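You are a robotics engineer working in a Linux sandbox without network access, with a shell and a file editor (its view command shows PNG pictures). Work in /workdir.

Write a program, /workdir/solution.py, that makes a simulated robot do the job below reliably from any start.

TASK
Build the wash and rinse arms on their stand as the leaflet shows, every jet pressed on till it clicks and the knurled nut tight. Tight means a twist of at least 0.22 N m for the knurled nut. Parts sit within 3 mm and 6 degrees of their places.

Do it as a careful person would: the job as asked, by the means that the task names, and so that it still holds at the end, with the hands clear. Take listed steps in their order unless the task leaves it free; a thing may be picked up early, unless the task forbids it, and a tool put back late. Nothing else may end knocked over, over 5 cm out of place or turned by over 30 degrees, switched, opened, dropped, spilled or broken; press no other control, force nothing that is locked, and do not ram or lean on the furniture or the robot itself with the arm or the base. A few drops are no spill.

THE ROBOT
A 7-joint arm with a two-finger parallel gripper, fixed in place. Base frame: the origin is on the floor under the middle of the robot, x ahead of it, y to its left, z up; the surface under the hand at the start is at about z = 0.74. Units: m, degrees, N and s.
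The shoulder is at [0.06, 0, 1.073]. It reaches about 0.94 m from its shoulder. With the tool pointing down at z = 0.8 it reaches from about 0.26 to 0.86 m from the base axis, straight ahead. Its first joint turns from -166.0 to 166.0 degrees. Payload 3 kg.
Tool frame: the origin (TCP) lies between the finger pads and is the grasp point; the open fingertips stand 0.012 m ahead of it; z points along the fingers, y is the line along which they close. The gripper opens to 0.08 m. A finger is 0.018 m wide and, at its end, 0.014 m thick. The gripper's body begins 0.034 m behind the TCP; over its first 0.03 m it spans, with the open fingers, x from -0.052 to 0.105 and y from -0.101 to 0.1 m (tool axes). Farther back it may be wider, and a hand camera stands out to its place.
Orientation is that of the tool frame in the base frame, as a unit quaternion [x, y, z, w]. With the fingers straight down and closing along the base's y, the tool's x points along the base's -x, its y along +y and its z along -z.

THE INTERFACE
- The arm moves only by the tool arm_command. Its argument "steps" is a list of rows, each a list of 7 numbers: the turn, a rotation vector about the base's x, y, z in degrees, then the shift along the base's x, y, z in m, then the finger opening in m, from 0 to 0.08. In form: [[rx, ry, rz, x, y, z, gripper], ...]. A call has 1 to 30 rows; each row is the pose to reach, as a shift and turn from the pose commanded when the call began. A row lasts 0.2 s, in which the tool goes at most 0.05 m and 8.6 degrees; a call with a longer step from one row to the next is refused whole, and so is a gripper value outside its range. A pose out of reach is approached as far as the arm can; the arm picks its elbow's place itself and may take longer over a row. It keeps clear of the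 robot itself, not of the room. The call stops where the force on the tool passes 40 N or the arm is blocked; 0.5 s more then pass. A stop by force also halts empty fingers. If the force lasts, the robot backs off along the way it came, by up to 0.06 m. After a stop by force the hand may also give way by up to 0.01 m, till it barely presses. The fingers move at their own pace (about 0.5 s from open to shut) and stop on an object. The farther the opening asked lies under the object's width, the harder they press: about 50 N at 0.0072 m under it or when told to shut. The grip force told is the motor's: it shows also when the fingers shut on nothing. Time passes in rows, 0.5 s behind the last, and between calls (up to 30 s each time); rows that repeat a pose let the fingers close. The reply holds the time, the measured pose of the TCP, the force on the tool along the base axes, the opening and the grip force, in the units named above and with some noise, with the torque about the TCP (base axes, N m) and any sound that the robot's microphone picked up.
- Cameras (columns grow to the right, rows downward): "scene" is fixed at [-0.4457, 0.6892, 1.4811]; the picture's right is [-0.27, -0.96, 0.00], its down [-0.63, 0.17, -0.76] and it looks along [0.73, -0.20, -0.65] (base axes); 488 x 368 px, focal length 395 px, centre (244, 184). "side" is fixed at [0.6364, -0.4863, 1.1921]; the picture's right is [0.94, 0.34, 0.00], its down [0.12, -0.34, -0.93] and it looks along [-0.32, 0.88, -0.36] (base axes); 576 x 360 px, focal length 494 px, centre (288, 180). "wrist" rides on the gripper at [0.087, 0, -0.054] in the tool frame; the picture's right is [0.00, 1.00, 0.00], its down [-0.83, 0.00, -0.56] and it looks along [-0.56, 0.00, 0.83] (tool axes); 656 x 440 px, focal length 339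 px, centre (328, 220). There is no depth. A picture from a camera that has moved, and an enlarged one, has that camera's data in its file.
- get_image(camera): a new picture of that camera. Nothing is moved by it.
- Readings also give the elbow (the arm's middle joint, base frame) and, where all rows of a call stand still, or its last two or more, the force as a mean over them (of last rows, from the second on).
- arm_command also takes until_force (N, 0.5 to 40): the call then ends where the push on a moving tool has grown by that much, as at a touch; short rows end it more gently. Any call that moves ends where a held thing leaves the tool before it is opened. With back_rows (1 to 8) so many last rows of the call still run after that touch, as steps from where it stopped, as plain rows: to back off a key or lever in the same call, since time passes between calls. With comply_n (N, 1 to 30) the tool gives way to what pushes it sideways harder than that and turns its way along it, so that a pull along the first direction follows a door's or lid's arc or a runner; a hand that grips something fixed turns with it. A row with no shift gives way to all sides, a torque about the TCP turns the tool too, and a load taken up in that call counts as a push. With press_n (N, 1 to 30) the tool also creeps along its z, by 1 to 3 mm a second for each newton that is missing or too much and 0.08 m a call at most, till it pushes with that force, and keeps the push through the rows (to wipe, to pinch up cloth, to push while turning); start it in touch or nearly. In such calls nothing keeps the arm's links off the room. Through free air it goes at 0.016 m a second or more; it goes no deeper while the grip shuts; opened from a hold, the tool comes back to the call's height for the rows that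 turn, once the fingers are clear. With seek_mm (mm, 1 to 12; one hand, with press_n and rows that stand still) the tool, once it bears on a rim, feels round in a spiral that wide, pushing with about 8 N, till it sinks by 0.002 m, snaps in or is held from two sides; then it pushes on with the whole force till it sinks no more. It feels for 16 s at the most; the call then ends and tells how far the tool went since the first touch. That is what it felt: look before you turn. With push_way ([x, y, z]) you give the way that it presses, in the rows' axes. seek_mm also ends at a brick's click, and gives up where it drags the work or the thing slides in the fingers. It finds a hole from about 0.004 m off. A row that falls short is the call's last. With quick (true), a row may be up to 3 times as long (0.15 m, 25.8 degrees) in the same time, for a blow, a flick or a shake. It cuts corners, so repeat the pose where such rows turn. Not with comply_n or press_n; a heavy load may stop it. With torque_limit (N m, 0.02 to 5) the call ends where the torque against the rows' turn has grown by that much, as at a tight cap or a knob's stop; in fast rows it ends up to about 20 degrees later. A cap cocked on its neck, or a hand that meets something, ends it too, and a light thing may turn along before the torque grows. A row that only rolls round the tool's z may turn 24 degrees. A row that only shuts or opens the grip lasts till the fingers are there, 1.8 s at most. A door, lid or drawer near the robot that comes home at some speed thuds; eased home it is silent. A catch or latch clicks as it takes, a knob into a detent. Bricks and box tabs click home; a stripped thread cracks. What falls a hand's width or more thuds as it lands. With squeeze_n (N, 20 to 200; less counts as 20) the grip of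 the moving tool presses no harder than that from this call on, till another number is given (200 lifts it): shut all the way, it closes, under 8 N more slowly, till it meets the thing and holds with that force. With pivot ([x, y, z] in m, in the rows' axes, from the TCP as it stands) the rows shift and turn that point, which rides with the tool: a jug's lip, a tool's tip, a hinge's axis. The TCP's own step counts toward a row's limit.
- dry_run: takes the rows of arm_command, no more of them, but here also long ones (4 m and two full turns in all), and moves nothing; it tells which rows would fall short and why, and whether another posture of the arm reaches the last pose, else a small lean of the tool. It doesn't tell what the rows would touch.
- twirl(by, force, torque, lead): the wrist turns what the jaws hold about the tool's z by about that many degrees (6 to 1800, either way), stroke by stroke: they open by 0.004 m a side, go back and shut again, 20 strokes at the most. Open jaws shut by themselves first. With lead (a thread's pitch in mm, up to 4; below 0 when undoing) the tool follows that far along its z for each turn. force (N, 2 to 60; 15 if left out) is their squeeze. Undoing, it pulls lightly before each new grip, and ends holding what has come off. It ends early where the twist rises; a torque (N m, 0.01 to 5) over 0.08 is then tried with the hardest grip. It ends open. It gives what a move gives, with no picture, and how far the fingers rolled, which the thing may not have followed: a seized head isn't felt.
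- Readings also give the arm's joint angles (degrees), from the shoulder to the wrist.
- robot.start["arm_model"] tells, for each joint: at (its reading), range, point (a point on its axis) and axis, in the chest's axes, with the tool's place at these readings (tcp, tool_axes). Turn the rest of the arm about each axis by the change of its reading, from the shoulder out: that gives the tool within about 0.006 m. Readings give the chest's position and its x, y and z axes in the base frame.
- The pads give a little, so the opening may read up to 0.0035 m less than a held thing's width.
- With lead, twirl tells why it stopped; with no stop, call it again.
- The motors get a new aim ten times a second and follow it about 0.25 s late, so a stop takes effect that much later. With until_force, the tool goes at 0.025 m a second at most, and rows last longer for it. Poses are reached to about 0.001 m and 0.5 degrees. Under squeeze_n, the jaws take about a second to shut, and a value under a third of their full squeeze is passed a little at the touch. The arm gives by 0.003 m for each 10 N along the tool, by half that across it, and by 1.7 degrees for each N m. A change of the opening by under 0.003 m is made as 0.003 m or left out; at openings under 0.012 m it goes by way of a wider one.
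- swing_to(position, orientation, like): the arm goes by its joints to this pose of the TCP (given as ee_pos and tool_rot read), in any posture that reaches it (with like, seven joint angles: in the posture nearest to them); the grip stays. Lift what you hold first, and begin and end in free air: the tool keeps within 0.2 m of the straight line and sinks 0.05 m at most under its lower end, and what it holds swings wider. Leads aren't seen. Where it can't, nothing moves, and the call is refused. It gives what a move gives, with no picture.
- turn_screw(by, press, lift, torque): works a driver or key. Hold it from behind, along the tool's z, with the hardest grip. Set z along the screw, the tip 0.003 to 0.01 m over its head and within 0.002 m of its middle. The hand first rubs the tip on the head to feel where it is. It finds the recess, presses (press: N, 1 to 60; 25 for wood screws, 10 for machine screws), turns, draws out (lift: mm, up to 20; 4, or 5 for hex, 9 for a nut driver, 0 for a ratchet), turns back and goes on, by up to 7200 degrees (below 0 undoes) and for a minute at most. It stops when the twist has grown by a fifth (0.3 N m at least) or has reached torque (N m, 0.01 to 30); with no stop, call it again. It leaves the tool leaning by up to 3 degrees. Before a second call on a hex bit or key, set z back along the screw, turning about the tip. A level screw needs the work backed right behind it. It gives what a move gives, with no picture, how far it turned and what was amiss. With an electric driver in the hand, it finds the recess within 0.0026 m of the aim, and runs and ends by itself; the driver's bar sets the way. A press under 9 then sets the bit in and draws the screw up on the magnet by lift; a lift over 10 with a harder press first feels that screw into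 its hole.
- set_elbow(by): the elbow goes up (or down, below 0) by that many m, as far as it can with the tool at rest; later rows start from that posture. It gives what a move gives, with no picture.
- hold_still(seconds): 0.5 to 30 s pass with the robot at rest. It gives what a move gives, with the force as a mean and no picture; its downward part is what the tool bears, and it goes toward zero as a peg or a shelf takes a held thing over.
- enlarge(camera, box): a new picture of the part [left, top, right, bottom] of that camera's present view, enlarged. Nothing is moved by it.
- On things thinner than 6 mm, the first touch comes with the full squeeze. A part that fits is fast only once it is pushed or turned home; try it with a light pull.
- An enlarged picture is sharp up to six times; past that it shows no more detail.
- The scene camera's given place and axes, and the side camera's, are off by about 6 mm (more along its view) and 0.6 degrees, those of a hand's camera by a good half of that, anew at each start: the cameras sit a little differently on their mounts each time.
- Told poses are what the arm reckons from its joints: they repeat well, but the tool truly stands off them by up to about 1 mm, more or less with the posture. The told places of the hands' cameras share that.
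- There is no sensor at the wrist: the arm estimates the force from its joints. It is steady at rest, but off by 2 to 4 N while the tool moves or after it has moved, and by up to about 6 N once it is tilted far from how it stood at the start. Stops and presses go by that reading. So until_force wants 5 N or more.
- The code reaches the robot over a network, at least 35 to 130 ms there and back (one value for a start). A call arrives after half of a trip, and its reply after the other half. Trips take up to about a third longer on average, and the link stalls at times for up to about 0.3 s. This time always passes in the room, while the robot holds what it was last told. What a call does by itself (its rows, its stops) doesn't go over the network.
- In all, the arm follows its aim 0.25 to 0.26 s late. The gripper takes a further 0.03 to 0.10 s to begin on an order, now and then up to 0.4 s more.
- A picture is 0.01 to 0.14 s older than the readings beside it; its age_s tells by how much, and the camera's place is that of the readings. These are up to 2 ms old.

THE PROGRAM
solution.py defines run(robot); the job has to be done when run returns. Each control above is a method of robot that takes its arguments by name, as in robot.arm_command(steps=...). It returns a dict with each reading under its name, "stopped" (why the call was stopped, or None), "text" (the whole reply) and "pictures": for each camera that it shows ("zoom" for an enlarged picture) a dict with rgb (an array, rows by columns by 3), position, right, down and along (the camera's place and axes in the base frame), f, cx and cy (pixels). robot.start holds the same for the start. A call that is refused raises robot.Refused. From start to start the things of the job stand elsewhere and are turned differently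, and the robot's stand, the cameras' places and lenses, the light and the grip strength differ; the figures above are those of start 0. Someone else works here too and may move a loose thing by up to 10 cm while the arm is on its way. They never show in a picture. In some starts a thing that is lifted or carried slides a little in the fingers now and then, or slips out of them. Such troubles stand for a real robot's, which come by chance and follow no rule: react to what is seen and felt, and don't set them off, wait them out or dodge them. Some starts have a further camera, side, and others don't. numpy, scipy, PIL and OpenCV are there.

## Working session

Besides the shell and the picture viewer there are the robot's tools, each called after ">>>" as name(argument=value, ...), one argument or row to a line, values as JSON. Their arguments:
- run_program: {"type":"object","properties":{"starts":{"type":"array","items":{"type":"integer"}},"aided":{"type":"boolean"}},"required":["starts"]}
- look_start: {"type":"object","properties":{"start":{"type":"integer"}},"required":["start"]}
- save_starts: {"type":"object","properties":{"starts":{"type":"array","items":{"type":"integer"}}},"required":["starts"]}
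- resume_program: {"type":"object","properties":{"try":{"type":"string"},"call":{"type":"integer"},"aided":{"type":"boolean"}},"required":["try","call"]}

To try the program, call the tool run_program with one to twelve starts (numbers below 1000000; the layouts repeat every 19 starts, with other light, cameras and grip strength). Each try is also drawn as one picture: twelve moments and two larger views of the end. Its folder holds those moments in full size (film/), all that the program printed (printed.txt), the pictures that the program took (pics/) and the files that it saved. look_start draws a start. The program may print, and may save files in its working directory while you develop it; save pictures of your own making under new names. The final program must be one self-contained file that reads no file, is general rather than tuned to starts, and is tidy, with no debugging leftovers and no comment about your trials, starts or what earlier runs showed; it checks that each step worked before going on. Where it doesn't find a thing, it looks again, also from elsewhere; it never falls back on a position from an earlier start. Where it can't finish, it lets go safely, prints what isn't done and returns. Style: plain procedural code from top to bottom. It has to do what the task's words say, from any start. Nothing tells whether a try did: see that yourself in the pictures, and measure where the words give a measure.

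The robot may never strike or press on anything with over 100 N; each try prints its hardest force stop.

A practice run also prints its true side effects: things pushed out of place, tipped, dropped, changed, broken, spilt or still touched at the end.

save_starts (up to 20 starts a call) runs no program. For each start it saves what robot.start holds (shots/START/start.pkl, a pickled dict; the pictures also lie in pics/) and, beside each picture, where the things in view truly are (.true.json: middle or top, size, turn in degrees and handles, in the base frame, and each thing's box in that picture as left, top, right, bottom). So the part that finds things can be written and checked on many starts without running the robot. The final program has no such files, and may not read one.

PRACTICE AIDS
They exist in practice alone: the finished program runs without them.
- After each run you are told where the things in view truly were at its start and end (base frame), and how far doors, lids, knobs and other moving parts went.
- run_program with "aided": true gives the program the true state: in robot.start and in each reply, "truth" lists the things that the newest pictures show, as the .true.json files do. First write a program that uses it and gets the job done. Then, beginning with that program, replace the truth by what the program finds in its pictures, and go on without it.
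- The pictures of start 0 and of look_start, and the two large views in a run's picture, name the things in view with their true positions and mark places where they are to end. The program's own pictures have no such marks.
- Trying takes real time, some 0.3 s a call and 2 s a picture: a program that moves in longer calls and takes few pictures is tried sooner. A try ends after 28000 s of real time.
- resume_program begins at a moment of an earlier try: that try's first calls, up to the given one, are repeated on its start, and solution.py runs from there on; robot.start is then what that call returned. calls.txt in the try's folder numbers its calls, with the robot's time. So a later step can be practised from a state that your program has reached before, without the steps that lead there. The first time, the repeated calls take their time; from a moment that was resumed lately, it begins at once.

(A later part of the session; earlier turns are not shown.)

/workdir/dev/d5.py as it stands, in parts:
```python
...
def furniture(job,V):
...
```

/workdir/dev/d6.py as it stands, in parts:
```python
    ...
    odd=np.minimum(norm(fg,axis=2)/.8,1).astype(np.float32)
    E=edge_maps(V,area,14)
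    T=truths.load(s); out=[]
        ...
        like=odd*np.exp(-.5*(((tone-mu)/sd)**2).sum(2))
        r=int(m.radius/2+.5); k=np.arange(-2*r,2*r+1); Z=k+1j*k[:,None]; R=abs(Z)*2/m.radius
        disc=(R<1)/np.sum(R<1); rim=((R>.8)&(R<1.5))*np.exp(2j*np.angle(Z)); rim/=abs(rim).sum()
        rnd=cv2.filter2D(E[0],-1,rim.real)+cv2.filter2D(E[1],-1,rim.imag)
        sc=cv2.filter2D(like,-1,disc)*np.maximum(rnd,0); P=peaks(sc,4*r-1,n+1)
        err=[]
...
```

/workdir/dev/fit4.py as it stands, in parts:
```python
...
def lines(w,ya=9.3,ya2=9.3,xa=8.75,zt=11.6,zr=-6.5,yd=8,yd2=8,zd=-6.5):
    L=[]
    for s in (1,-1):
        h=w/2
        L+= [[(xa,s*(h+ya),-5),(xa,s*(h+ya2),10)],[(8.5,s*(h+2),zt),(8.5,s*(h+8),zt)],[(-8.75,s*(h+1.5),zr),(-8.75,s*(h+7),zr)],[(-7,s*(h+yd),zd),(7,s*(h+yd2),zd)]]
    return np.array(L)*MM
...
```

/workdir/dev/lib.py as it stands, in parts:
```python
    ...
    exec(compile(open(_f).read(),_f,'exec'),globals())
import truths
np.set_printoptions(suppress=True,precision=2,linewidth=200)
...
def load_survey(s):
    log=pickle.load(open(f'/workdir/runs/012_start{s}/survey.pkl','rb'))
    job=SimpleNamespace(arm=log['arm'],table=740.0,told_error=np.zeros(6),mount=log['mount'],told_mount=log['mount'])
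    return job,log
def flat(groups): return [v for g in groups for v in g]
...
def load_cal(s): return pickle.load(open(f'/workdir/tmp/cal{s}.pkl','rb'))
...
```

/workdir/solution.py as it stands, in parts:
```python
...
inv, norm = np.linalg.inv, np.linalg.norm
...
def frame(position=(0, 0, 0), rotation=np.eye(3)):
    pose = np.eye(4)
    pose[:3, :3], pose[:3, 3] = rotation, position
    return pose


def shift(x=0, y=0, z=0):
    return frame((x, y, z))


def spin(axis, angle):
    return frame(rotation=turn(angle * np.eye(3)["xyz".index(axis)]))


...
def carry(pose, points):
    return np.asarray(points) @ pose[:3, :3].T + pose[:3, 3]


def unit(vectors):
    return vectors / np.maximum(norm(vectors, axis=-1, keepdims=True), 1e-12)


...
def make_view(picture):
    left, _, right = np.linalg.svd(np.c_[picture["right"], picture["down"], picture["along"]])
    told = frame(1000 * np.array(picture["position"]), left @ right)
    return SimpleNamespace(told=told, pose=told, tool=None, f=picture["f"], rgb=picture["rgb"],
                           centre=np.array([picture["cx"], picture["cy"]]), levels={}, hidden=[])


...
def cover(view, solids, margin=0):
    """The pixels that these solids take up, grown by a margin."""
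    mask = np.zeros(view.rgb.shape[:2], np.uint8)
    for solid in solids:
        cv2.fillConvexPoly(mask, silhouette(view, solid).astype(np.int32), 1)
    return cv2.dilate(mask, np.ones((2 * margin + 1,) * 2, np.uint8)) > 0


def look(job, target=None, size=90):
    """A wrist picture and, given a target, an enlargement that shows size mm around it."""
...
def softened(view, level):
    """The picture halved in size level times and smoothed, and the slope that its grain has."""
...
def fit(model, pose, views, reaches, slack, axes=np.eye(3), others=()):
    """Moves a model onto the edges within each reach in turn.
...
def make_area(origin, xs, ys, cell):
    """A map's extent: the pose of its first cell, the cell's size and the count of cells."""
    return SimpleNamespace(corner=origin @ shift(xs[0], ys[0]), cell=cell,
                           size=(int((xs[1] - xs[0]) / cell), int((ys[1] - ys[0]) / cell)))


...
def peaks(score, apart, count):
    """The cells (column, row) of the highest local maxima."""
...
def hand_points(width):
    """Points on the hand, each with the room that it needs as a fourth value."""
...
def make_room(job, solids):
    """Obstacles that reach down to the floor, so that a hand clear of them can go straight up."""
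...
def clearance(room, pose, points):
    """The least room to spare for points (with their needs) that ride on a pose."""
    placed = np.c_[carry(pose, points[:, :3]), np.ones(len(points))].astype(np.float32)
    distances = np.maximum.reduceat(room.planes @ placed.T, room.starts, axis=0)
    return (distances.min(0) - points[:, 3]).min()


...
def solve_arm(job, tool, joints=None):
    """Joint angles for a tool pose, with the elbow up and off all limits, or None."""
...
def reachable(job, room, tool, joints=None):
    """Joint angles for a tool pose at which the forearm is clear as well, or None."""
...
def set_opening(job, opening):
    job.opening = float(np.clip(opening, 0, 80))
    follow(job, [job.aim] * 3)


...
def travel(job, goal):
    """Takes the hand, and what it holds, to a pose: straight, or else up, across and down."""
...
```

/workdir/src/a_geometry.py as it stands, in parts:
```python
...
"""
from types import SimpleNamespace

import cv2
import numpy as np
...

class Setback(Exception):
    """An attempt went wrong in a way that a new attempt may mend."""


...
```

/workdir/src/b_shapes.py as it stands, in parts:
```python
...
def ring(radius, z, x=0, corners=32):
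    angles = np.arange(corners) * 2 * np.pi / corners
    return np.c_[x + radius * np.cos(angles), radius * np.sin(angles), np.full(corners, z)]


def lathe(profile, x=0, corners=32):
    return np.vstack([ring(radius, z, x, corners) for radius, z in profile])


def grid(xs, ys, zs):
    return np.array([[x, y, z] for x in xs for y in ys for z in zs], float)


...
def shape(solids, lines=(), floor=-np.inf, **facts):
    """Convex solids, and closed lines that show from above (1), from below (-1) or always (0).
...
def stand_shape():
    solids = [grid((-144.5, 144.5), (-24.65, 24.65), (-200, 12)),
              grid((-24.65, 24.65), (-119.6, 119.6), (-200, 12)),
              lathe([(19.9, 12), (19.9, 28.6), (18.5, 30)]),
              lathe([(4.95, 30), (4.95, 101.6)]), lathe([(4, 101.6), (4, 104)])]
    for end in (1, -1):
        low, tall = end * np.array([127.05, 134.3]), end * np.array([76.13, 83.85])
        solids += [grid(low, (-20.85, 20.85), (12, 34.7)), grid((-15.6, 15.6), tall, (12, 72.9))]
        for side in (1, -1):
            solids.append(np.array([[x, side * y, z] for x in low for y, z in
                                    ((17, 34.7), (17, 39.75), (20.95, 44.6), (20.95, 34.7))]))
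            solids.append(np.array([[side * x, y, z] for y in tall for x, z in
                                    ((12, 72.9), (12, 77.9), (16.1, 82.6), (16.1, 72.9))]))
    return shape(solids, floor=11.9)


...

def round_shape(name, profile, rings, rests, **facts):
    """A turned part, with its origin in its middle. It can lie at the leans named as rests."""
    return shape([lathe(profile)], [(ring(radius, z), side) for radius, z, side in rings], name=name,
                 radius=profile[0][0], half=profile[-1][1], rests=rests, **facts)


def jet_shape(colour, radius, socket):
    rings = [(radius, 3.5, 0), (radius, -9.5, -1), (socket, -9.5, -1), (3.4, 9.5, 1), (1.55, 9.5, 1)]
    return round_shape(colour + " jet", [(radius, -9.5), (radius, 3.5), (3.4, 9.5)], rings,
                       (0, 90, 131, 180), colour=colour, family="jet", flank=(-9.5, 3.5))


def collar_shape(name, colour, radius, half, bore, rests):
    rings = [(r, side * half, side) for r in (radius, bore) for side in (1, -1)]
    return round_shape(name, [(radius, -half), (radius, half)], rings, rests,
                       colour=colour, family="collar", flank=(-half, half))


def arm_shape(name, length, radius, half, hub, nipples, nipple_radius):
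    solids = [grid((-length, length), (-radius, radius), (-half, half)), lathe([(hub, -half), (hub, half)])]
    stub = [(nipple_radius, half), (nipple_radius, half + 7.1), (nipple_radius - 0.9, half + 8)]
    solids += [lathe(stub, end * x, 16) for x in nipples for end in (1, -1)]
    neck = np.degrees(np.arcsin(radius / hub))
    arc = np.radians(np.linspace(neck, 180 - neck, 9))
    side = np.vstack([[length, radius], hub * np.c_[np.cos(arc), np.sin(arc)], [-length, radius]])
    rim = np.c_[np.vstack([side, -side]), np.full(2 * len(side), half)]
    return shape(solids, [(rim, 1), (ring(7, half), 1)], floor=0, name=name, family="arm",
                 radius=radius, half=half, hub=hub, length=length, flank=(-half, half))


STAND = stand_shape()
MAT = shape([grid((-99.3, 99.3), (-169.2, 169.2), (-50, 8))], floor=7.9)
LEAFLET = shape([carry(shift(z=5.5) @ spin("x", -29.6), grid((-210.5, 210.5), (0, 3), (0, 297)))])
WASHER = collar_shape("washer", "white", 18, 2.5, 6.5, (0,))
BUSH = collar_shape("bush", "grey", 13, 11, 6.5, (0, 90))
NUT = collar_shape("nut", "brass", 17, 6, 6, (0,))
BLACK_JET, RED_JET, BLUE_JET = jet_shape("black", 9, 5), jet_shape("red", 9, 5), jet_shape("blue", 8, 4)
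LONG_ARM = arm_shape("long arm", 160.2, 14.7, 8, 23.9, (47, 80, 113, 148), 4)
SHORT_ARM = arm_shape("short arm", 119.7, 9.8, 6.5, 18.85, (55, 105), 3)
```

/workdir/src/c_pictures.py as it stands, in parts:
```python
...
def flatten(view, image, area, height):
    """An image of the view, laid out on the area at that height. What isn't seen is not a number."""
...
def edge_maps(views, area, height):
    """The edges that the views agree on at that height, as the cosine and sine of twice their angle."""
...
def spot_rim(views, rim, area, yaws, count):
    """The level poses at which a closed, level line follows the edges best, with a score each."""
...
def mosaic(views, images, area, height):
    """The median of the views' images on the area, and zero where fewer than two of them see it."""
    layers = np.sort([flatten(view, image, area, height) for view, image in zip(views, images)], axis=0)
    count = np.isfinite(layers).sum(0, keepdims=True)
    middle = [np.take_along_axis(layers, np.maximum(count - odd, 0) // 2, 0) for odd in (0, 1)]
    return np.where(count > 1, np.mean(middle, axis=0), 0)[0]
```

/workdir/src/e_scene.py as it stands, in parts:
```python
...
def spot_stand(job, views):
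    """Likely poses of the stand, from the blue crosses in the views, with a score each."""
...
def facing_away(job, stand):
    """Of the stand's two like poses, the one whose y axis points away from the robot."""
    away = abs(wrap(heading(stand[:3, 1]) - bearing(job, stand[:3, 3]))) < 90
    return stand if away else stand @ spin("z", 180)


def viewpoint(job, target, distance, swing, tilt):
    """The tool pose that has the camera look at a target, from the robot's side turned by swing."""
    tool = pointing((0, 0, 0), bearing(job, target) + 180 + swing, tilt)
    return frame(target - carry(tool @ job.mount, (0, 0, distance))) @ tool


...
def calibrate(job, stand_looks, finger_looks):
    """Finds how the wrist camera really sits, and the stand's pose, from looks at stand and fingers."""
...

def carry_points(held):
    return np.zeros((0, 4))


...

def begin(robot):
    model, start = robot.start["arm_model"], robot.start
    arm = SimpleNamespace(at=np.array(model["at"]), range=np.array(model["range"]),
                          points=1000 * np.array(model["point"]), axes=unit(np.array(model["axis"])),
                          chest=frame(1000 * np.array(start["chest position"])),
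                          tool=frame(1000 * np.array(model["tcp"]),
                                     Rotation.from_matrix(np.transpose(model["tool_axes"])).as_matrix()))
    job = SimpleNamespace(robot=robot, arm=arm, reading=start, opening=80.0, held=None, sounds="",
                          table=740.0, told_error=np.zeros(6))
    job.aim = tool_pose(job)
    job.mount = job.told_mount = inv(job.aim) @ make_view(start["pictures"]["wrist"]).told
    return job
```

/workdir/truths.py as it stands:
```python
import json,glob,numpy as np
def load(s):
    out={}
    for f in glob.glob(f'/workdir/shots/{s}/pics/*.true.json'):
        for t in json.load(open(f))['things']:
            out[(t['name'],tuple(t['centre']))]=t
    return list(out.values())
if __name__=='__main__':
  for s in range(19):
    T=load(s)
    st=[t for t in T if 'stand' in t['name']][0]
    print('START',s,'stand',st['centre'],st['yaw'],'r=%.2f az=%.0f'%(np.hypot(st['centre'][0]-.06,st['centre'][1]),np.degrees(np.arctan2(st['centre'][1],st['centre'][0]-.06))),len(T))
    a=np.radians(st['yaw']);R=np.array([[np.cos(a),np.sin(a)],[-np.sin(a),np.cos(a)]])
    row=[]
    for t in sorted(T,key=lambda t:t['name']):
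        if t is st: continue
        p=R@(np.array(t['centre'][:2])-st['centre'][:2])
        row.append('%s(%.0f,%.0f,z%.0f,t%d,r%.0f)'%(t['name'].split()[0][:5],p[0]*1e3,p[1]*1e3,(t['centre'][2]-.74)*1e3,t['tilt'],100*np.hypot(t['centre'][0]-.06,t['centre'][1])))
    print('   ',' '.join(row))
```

View /workdir/tmp/a.png

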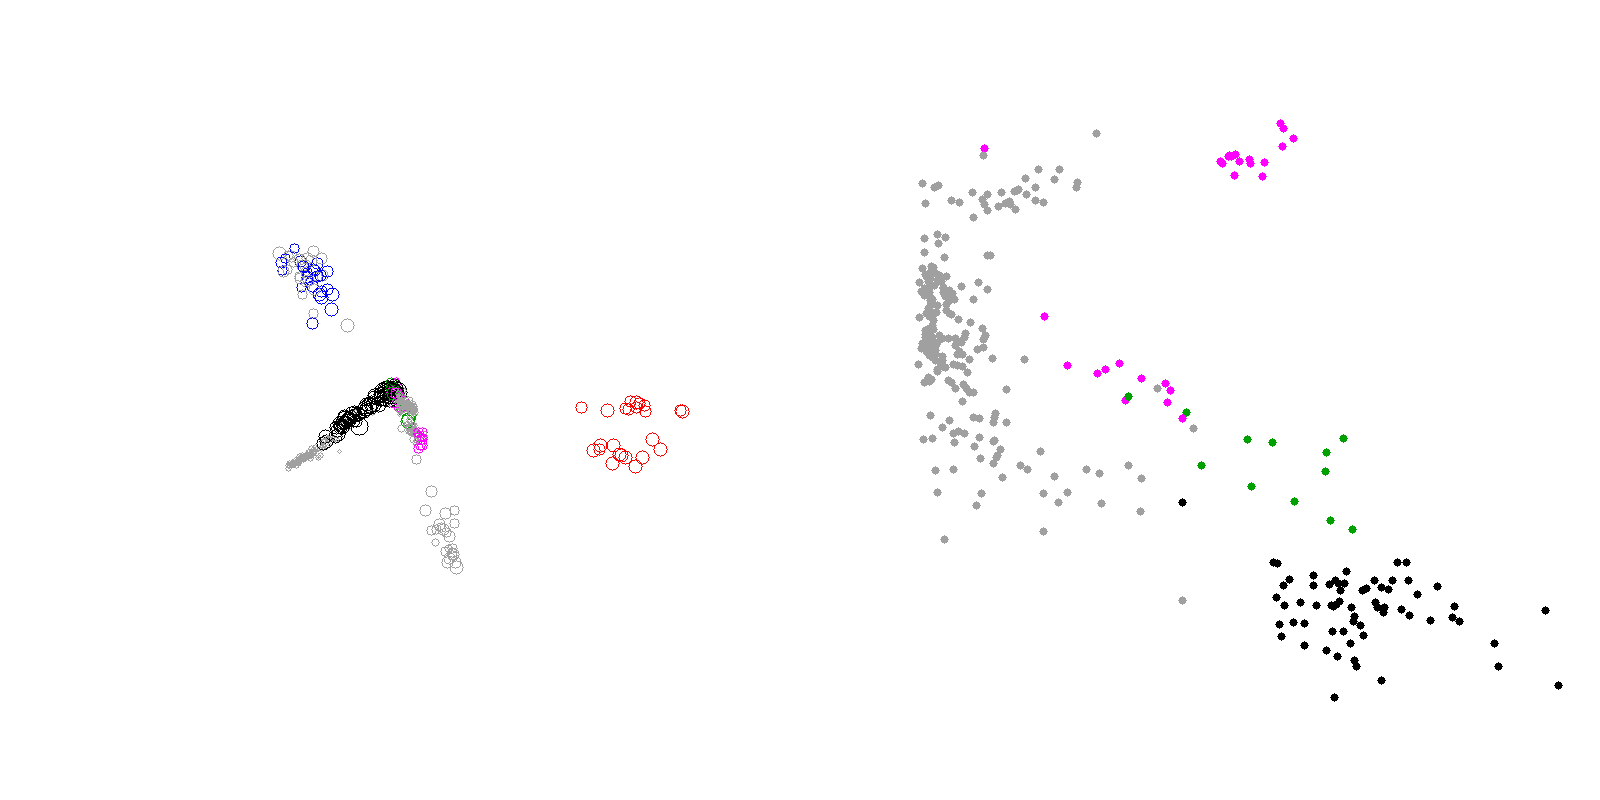

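```bash
cd /workdir && python3 - <<'EOF'
import glob
for p in glob.glob('src/*.py'):
    s=open(p).read()
    s=s.replace('from types import SimpleNamespace\n\n','').replace('SimpleNamespace(','Record(')
    if 'a_geom' in p:
        s=s.replace('class Setback','''class Record:
    """A bag of named values."""

    def __init__(self, **values):
        vars(self).update(values)


class Setback''')
    open(p,'w').write(s)
EOF
sed -i 's/^import truths/import truths\nfrom types import SimpleNamespace/' dev/lib.py; cd dev; python3 -W ignore d7.py
```

```text
4 red 0.331/0.004 e6 | blue 0.242/0.003 e5 | brass 0.269/0.008 e0 | black 0.115/0.065 e3 | white 0.168/0.008 e5 | grey 0.142/0.101 e367 0.6
12 red 0.247/0.006 e3 | blue 0.156/0.004 e1 | brass 0.145/0.008 e0 | black 0.133/0.078 e806 | white 0.123/0.013 e5 | grey 0.126/0.124 e672 0.5
18 red 0.356/0.007 e2 | blue 0.272/0.003 e3 | brass 0.272/0.008 e0 | black 0.220/0.088 e4 | white 0.187/0.020 e5 | grey 0.156/0.133 e323 0.5
```

View /workdir/tmp/a.png

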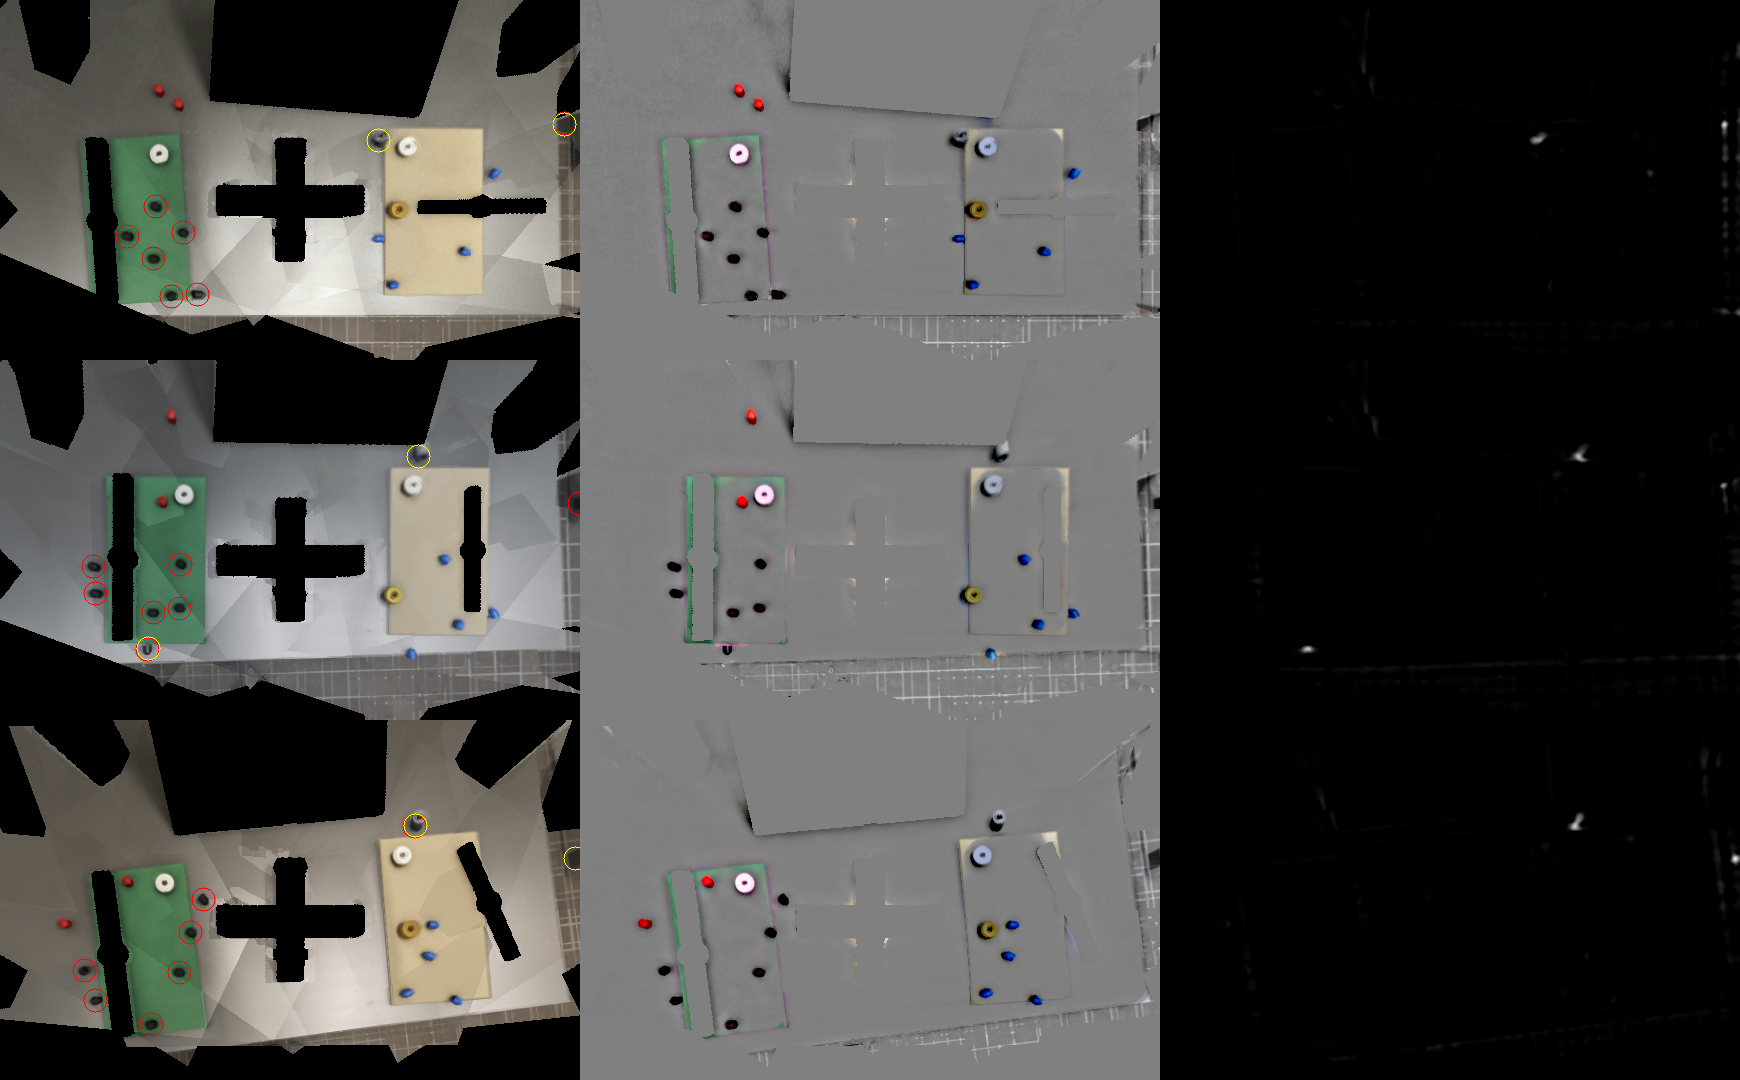

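```bash
cd /workdir/dev && python3 - <<'EOF'
s=open('d6.py').read()
s=s.replace("sc=cv2.filter2D(like,-1,disc)*np.maximum(rnd,0)","ann=(R>1.7)&(R<3); ann=ann/ann.sum(); sc=cv2.filter2D(like,-1,disc)*np.maximum(rnd,0)*np.exp(-3*cv2.filter2D(odd0,-1,ann))*np.minimum(cnt,3)/3")
s=s.replace("k=np.arange(-2*r,2*r+1)","k=np.arange(-3*r,3*r+1)").replace("    E=edge_maps","    odd0=odd.copy(); cnt=sum(np.isfinite(flatten(v,v.blind,area,14)) for v in V)\n    E=edge_maps")
open('d6.py','w').write(s)
EOF
python3 -W ignore d6.py
```

```text
0 red 0.216/0.003 e2 | blue 0.178/0.002 e2 | brass 0.162/0.006 e0 | black 0.168/0.024 e2 | white 0.158/0.019 e5 | grey 0.139/0.016 e4 0.6
1 red 0.173/0.004 e6 | blue 0.199/0.002 e4 | brass 0.200/0.005 e0 | black 0.180/0.022 e3 | white 0.052/0.008 e6 | grey 0.181/0.017 e3 0.6
3 red 0.154/0.003 e5 | blue 0.174/0.002 e1 | brass 0.158/0.007 e0 | black 0.187/0.024 e1 | white 0.057/0.025 e4 | grey 0.160/0.018 e2 0.6
4 red 0.266/0.003 e6 | blue 0.172/0.002 e5 | brass 0.229/0.005 e0 | black 0.058/0.025 e3 | white 0.110/0.008 e5 | grey 0.071/0.065 e10 0.6
6 red 0.192/0.004 e6 | blue 0.255/0.002 e4 | brass 0.311/0.005 e0 | black 0.150/0.015 e5 | white 0.071/0.014 e4 | grey 0.171/0.026 e2 0.6
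7 red 0.177/0.004 e2 | blue 0.193/0.002 e2 | brass 0.138/0.006 e0 | black 0.173/0.038 e4 | white 0.125/0.010 e7 | grey 0.129/0.030 e7 0.6
8 red 0.141/0.004 e5 | blue 0.127/0.002 e1 | brass 0.166/0.008 e0 | black 0.165/0.010 e6 | white 0.096/0.010 e5 | grey 0.211/0.012 e1 0.6
9 red 0.215/0.003 e4 | blue 0.218/0.001 e4 | brass 0.145/0.007 e0 | black 0.103/0.014 e3 | white 0.102/0.014 e4 | grey 0.115/0.029 e5 0.6
12 red 0.188/0.004 e3 | blue 0.116/0.003 e1 | brass 0.132/0.005 e0 | black 0.059/0.040 e5 | white 0.077/0.012 e5 | grey 0.088/0.041 e10 0.6
14 red 0.245/0.003 e3 | blue 0.155/0.002 e1 | brass 0.209/0.006 e0 | black 0.183/0.044 e3 | white 0.158/0.009 e6 | grey 0.105/0.019 e10 0.6
16 red 0.124/0.003 e7 | blue 0.162/0.002 e3 | brass 0.250/0.009 e0 | black 0.191/0.019 e3 | white 0.090/0.013 e5 | grey 0.204/0.018 e2 0.6
18 red 0.239/0.005 e2 | blue 0.191/0.002 e3 | brass 0.215/0.006 e0 | black 0.151/0.052 e4 | white 0.133/0.018 e5 | grey 0.110/0.052 e11 0.6
```

```bash
cd /workdir && python3 - <<'EOF'
p='src/b_shapes.py'
s=open(p).read()
a=s.index('def round_shape')
s=s[:a]+'''def round_shape(name, profile, rings, rests, **facts):
    """A turned part, with its origin in its middle. It can lie at the leans named as rests."""
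    return shape([lathe(profile)], [(ring(radius, z), side) for radius, z, side in rings], name=name,
                 radius=profile[0][0], half=profile[-1][1], rests=rests, **facts)


def jet_shape(colour, radius, socket):
    rings = [(radius, 3.5, 0), (radius, -9.5, -1), (socket, -9.5, -1), (3.4, 9.5, 1), (1.55, 9.5, 1)]
    return round_shape(colour + " jet", [(radius, -9.5), (radius, 3.5), (3.4, 9.5)], rings,
                       (0, 90, 131, 180), tint=TINTS[colour], family="jet", flank=(-9.5, 3.5))


def collar_shape(name, colour, radius, half, bore, rests):
    rings = [(r, side * half, side) for r in (radius, bore) for side in (1, -1)]
    return round_shape(name, [(radius, -half), (radius, half)], rings, rests,
                       tint=TINTS[colour], family="collar", flank=(-half, half))


def arm_shape(name, length, radius, half, hub, nipples, nipple_radius):
    solids = [grid((-length, length), (-radius, radius), (-half, half)), lathe([(hub, -half), (hub, half)])]
    stub = [(nipple_radius, half), (nipple_radius, half + 7.1), (nipple_radius - 0.9, half + 8)]
    solids += [lathe(stub, end * x, 16) for x in nipples for end in (1, -1)]
    neck = np.degrees(np.arcsin(radius / hub))
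    arc = np.radians(np.linspace(neck, 180 - neck, 9))
    side = np.vstack([[length, radius], hub * np.c_[np.cos(arc), np.sin(arc)], [-length, radius]])
    rim = np.c_[np.vstack([side, -side]), np.full(2 * len(side), half)]
    return shape(solids, [(rim, 1), (ring(7, half), 1)], floor=0, name=name, family="arm",
                 radius=radius, half=half, hub=hub, length=length, flank=(-half, half))


# Brightness, red less green and blue less green, as logarithms against the table; then their spread.
TINTS = {"red": ((-0.9, 1.0, -0.05), (0.6, 0.35, 0.3)), "blue": ((-0.35, -0.45, 0.55), (0.6, 0.25, 0.2)),
         "brass": ((-0.1, 0.2, -0.75), (0.7, 0.18, 0.28)), "black": ((-1.4, -0.05, 0), (0.5, 0.25, 0.2)),
         "white": ((0.7, 0, -0.03), (0.25, 0.12, 0.12)), "grey": ((-0.45, 0, 0.03), (0.55, 0.12, 0.12))}

STAND = stand_shape()
MAT = shape([grid((-99.3, 99.3), (-169.2, 169.2), (-50, 8))], floor=7.9)
LEAFLET = shape([carry(shift(z=5.5) @ spin("x", -29.6), grid((-210.5, 210.5), (0, 3), (0, 297)))])
WASHER = collar_shape("washer", "white", 18, 2.5, 6.5, (0,))
BUSH = collar_shape("bush", "grey", 13, 11, 6.5, (0, 90))
NUT = collar_shape("nut", "brass", 17, 6, 6, (0,))
BLACK_JET, RED_JET, BLUE_JET = jet_shape("black", 9, 5), jet_shape("red", 9, 5), jet_shape("blue", 8, 4)
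LONG_ARM = arm_shape("long arm", 160.2, 14.7, 8, 23.9, (47, 80, 113, 148), 4)
SHORT_ARM = arm_shape("short arm", 119.7, 9.8, 6.5, 18.85, (55, 105), 3)

# The leaflet's steps: each part, the arm that carries it (None for the stand) and its place on that.
STEPS = ([(WASHER, None, shift(z=32.5)), (LONG_ARM, None, shift(z=43))]
         + [(BLACK_JET, LONG_ARM, shift(x, 0, 17.5)) for x in (47, 80, 113, -47, -80, -113)]
         + [(RED_JET, LONG_ARM, shift(x, 0, 17.5)) for x in (148, -148)]
         + [(BUSH, None, shift(z=62)), (SHORT_ARM, None, shift(z=79.5) @ spin("z", 90))]
         + [(BLUE_JET, SHORT_ARM, shift(x, 0, 16)) for x in (55, 105, -55, -105)]
         + [(WASHER, None, shift(z=88.5)), (NUT, None, shift(z=97))])
'''
s=s.replace('(-200, 12)','(-12, 12)').replace('(-50, 8)','(-12, 8)')
open(p,'w').write(s)
p='src/e_scene.py'
s=open(p).read()
a=s.index('def carry_points(held):'); b=s.index('def begin(')
begin=s[b:]
s=s[:a]
open(p,'w').write(s)
open('src/f_parts.py','w').write('''
# ---------------------------------------------------------------- finding the parts

def placed(model, pose):
    return [carry(pose, solid) for solid in model.solids]


def built(job):
    """The stand and the parts on it, each with its pose."""
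    return [(STAND, job.stand)] + [(part.model, job.stand @ part.pose) for part in job.built]


def obstacles(job, without=None):
    things = built(job) + job.furniture
    things += [(part.model, part.pose) for part in job.loose if part is not without and part.exact]
    solids = []
    for model, pose in things:
        solids += [solid[::len(solid) // 32 + 1] for solid in placed(model, pose)]
    for part in job.loose:
        if part is not without and not part.exact:
            reach = part.model.radius + 4
            solids.append(carry(part.pose, lathe([(reach, 0), (reach, part.model.half + 3)], corners=10)))
    return solids


def surface(job, point):
    """The height of the table or mat under a point."""
    on_mat = any((abs(carry(inv(pose), point)[:2]) < MAT.solids[0].max(0)[:2]).all()
                 for model, pose in job.furniture if model is MAT)
    return job.table + 8 * on_mat


def go_look(job, target, distance, swing, tilt, size=None):
    """Looks at a target from as near to the wanted viewpoint as the hand can get."""
    room, hand = make_room(job, obstacles(job)), hand_points(job.opening)
    changes = grid((0, 40, 80, 130), (0, -20, 20, -40, 40), (0, -15, 15, -30))
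    for farther, aside, tipped in changes[np.argsort(norm(changes / (2, 1, 1), axis=1), kind="stable")]:
        tool = viewpoint(job, target, distance + farther, swing + aside, tilt + tipped)
        eye = (tool @ job.mount)[:3, 3]
        sight = np.c_[np.linspace(target + 45 * unit(eye - target), eye, 12), np.full(12, 5)]
        if (clearance(room, np.eye(4), sight) > 0 and clearance(room, tool, hand) > 15
                and reachable(job, room, tool) is not None):
            travel(job, tool)
            return look(job, None if size is None else target, size)
    return []


def hide(views, things):
    for view in views:
        for model, pose in things:
            view.blind |= cover(view, placed(model, pose), 1)


def find_furniture(job, views, area):
    """The leaflet, by its lower edge, and the two mats."""
    behind = make_area(job.stand, (-500, 500), (100, 420), 2.5)
    _, pose = spot_rim(views, grid((-210, 210), [0], [5.5]), behind, np.arange(-45, 45), 1)[0]
    leaflet = fit(LEAFLET, pose, views, (20, 12, 6, 4, 2.5, 1.5), (20, 5, 0.01, 0.001, 0.001, 2), pose[:3, :3])
    job.furniture = [(LEAFLET, leaflet.pose)]
    hide(views, job.furniture + built(job))
    for _, pose in spot_rim(views, MAT.solids[0][[1, 3, 7, 5]], area, np.arange(0, 180, 2), 2):
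        job.furniture.append((MAT, fit(MAT, pose, views, (6, 4, 2.5, 1.5), (5, 5, 0.01, 0.001, 0.001, 2)).pose))


def find_arm(model, views, area):
    middle = shift(z=8 + model.half)
    spots = spot_rim(views, carry(middle, model.lines[0][0]), area, np.arange(0, 180, 2), 5)
    fits = [fit(model, pose @ middle, views, (6, 4, 2.5, 1.5), (8, 5, 4, 3, 4, 2), pose[:3, :3])
            for _, pose in spots]
    return max(fits, key=lambda found: found.score)


def tones(image):
    """Brightness, red less green and blue less green, as logarithms."""
    return np.log(image + 15.0) @ [[1 / 3, 1, 0], [1 / 3, -1, -1], [1 / 3, 0, 1]]


def table_maps(views, area, height):
    """Maps of the colour, of how it stands out from its surroundings, and of the edges."""
    backgrounds = []
    for view in views:
        span = 52 * view.f * -view.pose[2, 2] / (view.pose[2, 3] - area.corner[2, 3])
        backgrounds.append(cv2.medianBlur(view.rgb, 2 * int(span / 2) + 1))
    images = [softened(view)[0] for view in views]
    contrast = [np.log((image + 15) / (background + 15.0)) for image, background in zip(images, backgrounds)]
    return Record(area=area, height=height, tone=mosaic(views, map(tones, images), area, height),
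                  odd=np.minimum(norm(mosaic(views, contrast, area, height), axis=2) / 0.8, 1),
                  edges=edge_maps(views, area, height))


def spot_round(job, model, maps, count):
    """The places that are most like a round part in colour and outline, with a score each."""
    tint, spread = model.tint
    likeness = maps.odd * np.exp(-0.5 * (((maps.tone - job.table_tone - tint) / spread) ** 2).sum(2))
    radius = round(model.radius / maps.area.cell)
    steps = np.arange(-3 * radius, 3 * radius + 1) * maps.area.cell / model.radius
    offsets = steps + 1j * steps[:, None]
    disc, around = abs(offsets) < 1, abs(abs(offsets) - 2.35) < 0.65
    rim = (abs(abs(offsets) - 1.15) < 0.35) * np.exp(2j * np.angle(offsets))
    roundness = cv2.filter2D(maps.edges[0], -1, rim.real) + cv2.filter2D(maps.edges[1], -1, rim.imag)
    score = (cv2.filter2D(likeness, -1, disc / disc.sum()) * np.maximum(roundness, 0) / abs(rim).sum()
             * np.exp(-3 * cv2.filter2D(maps.odd, -1, around / around.sum())))
    return [(score[row, column], carry(maps.area.corner, (column * maps.area.cell, row * maps.area.cell, 0)))
            for column, row in peaks(score, 4 * radius - 1, count)]


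def list_parts(job, views):
    """Works out what lies where from views of the whole table."""
    area = make_area(job.stand, (-600, 600), (-340, 420), 2.5)
    find_furniture(job, views, area)
    wanted = [model for model, _, _ in STEPS[len(job.built):]]
    job.loose = []
    for model in (LONG_ARM, SHORT_ARM):
        if model in wanted:
            found = find_arm(model, views, area)
            job.loose.append(Record(model=model, pose=found.pose, exact=True, score=found.score))
            hide(views, [(model, found.pose)])
    maps = table_maps(views, make_area(job.stand, (-600, 600), (-340, 420), 2), 14)
    job.table_tone = np.median(maps.tone[maps.tone[..., 0] > 0], axis=0)
    for model in (RED_JET, BLUE_JET, NUT, BLACK_JET, WASHER, BUSH):
        spots = spot_round(job, model, maps, 10) if model in wanted else []
        spots = [(score, point) for score, point in spots if score > 0.012
                 and all(norm((part.pose[:3, 3] - point)[:2]) > 15 for part in job.loose)
                 and all(kind is not model or norm((place - point)[:2]) > 15 for kind, place in job.barren)]
        for score, point in spots[:wanted.count(model)]:
            point[2] = surface(job, point) + model.half + 8 * (model is WASHER)
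            job.loose.append(Record(model=model, pose=frame(point), exact=False, score=score))


def survey(job):
    """Looks over the whole table, from other sides each time."""
    job.surveys += 1
    swings, views = np.array((-45, 0, 45)) + (-15, 0, 20)[job.surveys % 3], []
    for k, x in enumerate((-330, 0, 330)):
        for swing in swings[::(-1) ** k]:
            views += go_look(job, carry(job.stand, (x, 10, 0)), 430, swing, 8)
    list_parts(job, views)
    return views

''')
open('src/y_main.py','w').write(begin.replace('table=740.0, told_error=np.zeros(6))','table=740.0, told_error=np.zeros(6), built=[], furniture=[], loose=[], barren=[],\n                 surveys=0)'))
EOF
cat > dev/y2.py <<'EOF'

import pickle, time
from types import SimpleNamespace
def strip(v): return SimpleNamespace(**{**vars(v),'levels':{}})
def start_up(job):
    robot=job.robot
    found=spot_stand(job,[make_view(p) for p in robot.start['pictures'].values()])
    S=facing_away(job,found[0][1])
    T=viewpoint(job,S[:3,3],450,0,12); q=solve_arm(job,T)
    job.reading=robot.swing_to(position=[float(x) for x in T[:3,3]/1000],orientation=[float(x) for x in Rotation.from_matrix(T[:3,:3]).as_quat()],like=[float(x) for x in q]); job.aim=T
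    first=look(job)
    sc,S=spot_stand(job,first)[0]
    job.stand=fit(STAND,facing_away(job,S),first,(16,10,6,3,2),(15,15,10,.001,.001,5)).pose
    looks=[first]+[go_look(job,carry(job.stand,(0,0,45)),d,sw,tilt,150) for d,sw,tilt in ((270,120,-10),(250,55,10),(270,-10,-10),(250,-70,10))]
    fl=[]
    for w in (25,60):
        set_opening(job,w); fl.append(look(job,job.aim[:3,3],w+15))
    set_opening(job,80)
    calibrate(job,[l for l in looks if l],fl)
def run(robot):
    job=begin(robot); log={}
    start_up(job)
    print(list(robot.get_image(camera='wrist').keys()))
    log['survey']=[strip(v) for v in survey(job)]
    log['parts']=[]
    for part in job.loose:
        t=part.pose[:3,3]; arm=part.model.family=='arm'
        L=[]
        for sw,tilt in ((-50,-10),(50,5),(130,0)):
            try: L.append([strip(v) for v in go_look(job,t,250 if arm else 180,sw,tilt,170 if arm else 70)])
            except Setback as e: print(part.model.name,sw,e)
        log['parts'].append((part.model.name,part.pose,part.score,L))
    log['job']={k:getattr(job,k) for k in ('stand','table','mount','told_mount','told_error','table_tone')}
    log['job']['arm']=SimpleNamespace(**vars(job.arm)); log['furniture']=[p for m,p in job.furniture]
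    pickle.dump(log,open('close.pkl','wb'))
    print(len(job.loose),job.reading['time_s'])
EOF
cat src/[a-y]*.py dev/y2.py > solution.py; cd dev; cat > d8.py <<'EOF'
from lib import *
for s in (4,12):
    job,log=load_cal(s); V=flat(log['first']+log['survey']); job.built=[];job.barren=[]; t=time.time()
    list_parts(job,V); print([(p.model.name,round(float(p.score),2)) for p in job.loose],time.time()-t)
    t=time.time(); room=make_room(job,obstacles(job)); print(room.planes.shape,time.time()-t)
    H=hand_points(80); t=time.time()
    for k in range(20): clearance(room,log['first'][0][0].tool,H)
    print(len(H),(time.time()-t)/20)
EOF
python3 -W ignore d8.py
```

```text
[('long arm', 0.65), ('short arm', 0.63), ('red jet', 0.28), ('red jet', 0.26), ('blue jet', 0.23), ('blue jet', 0.18), ('blue jet', 0.17), ('blue jet', 0.17), ('nut', 0.21), ('black jet', 0.27), ('black jet', 0.26), ('black jet', 0.25), ('black jet', 0.24), ('black jet', 0.2), ('black jet', 0.09), ('washer', 0.27), ('washer', 0.11), ('bush', 0.09)] 4.764830112457275
(775, 4) 0.008972406387329102
422 0.0007646083831787109
[('long arm', 0.63), ('short arm', 0.7), ('red jet', 0.29), ('red jet', 0.19), ('blue jet', 0.32), ('blue jet', 0.3), ('blue jet', 0.22), ('blue jet', 0.11), ('nut', 0.11), ('black jet', 0.33), ('black jet', 0.29), ('black jet', 0.27), ('black jet', 0.21), ('black jet', 0.18), ('black jet', 0.08), ('washer', 0.25), ('washer', 0.08), ('bush', 0.1)] 4.741040468215942
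(761, 4) 0.008712053298950195
422 0.0005203127861022949
```

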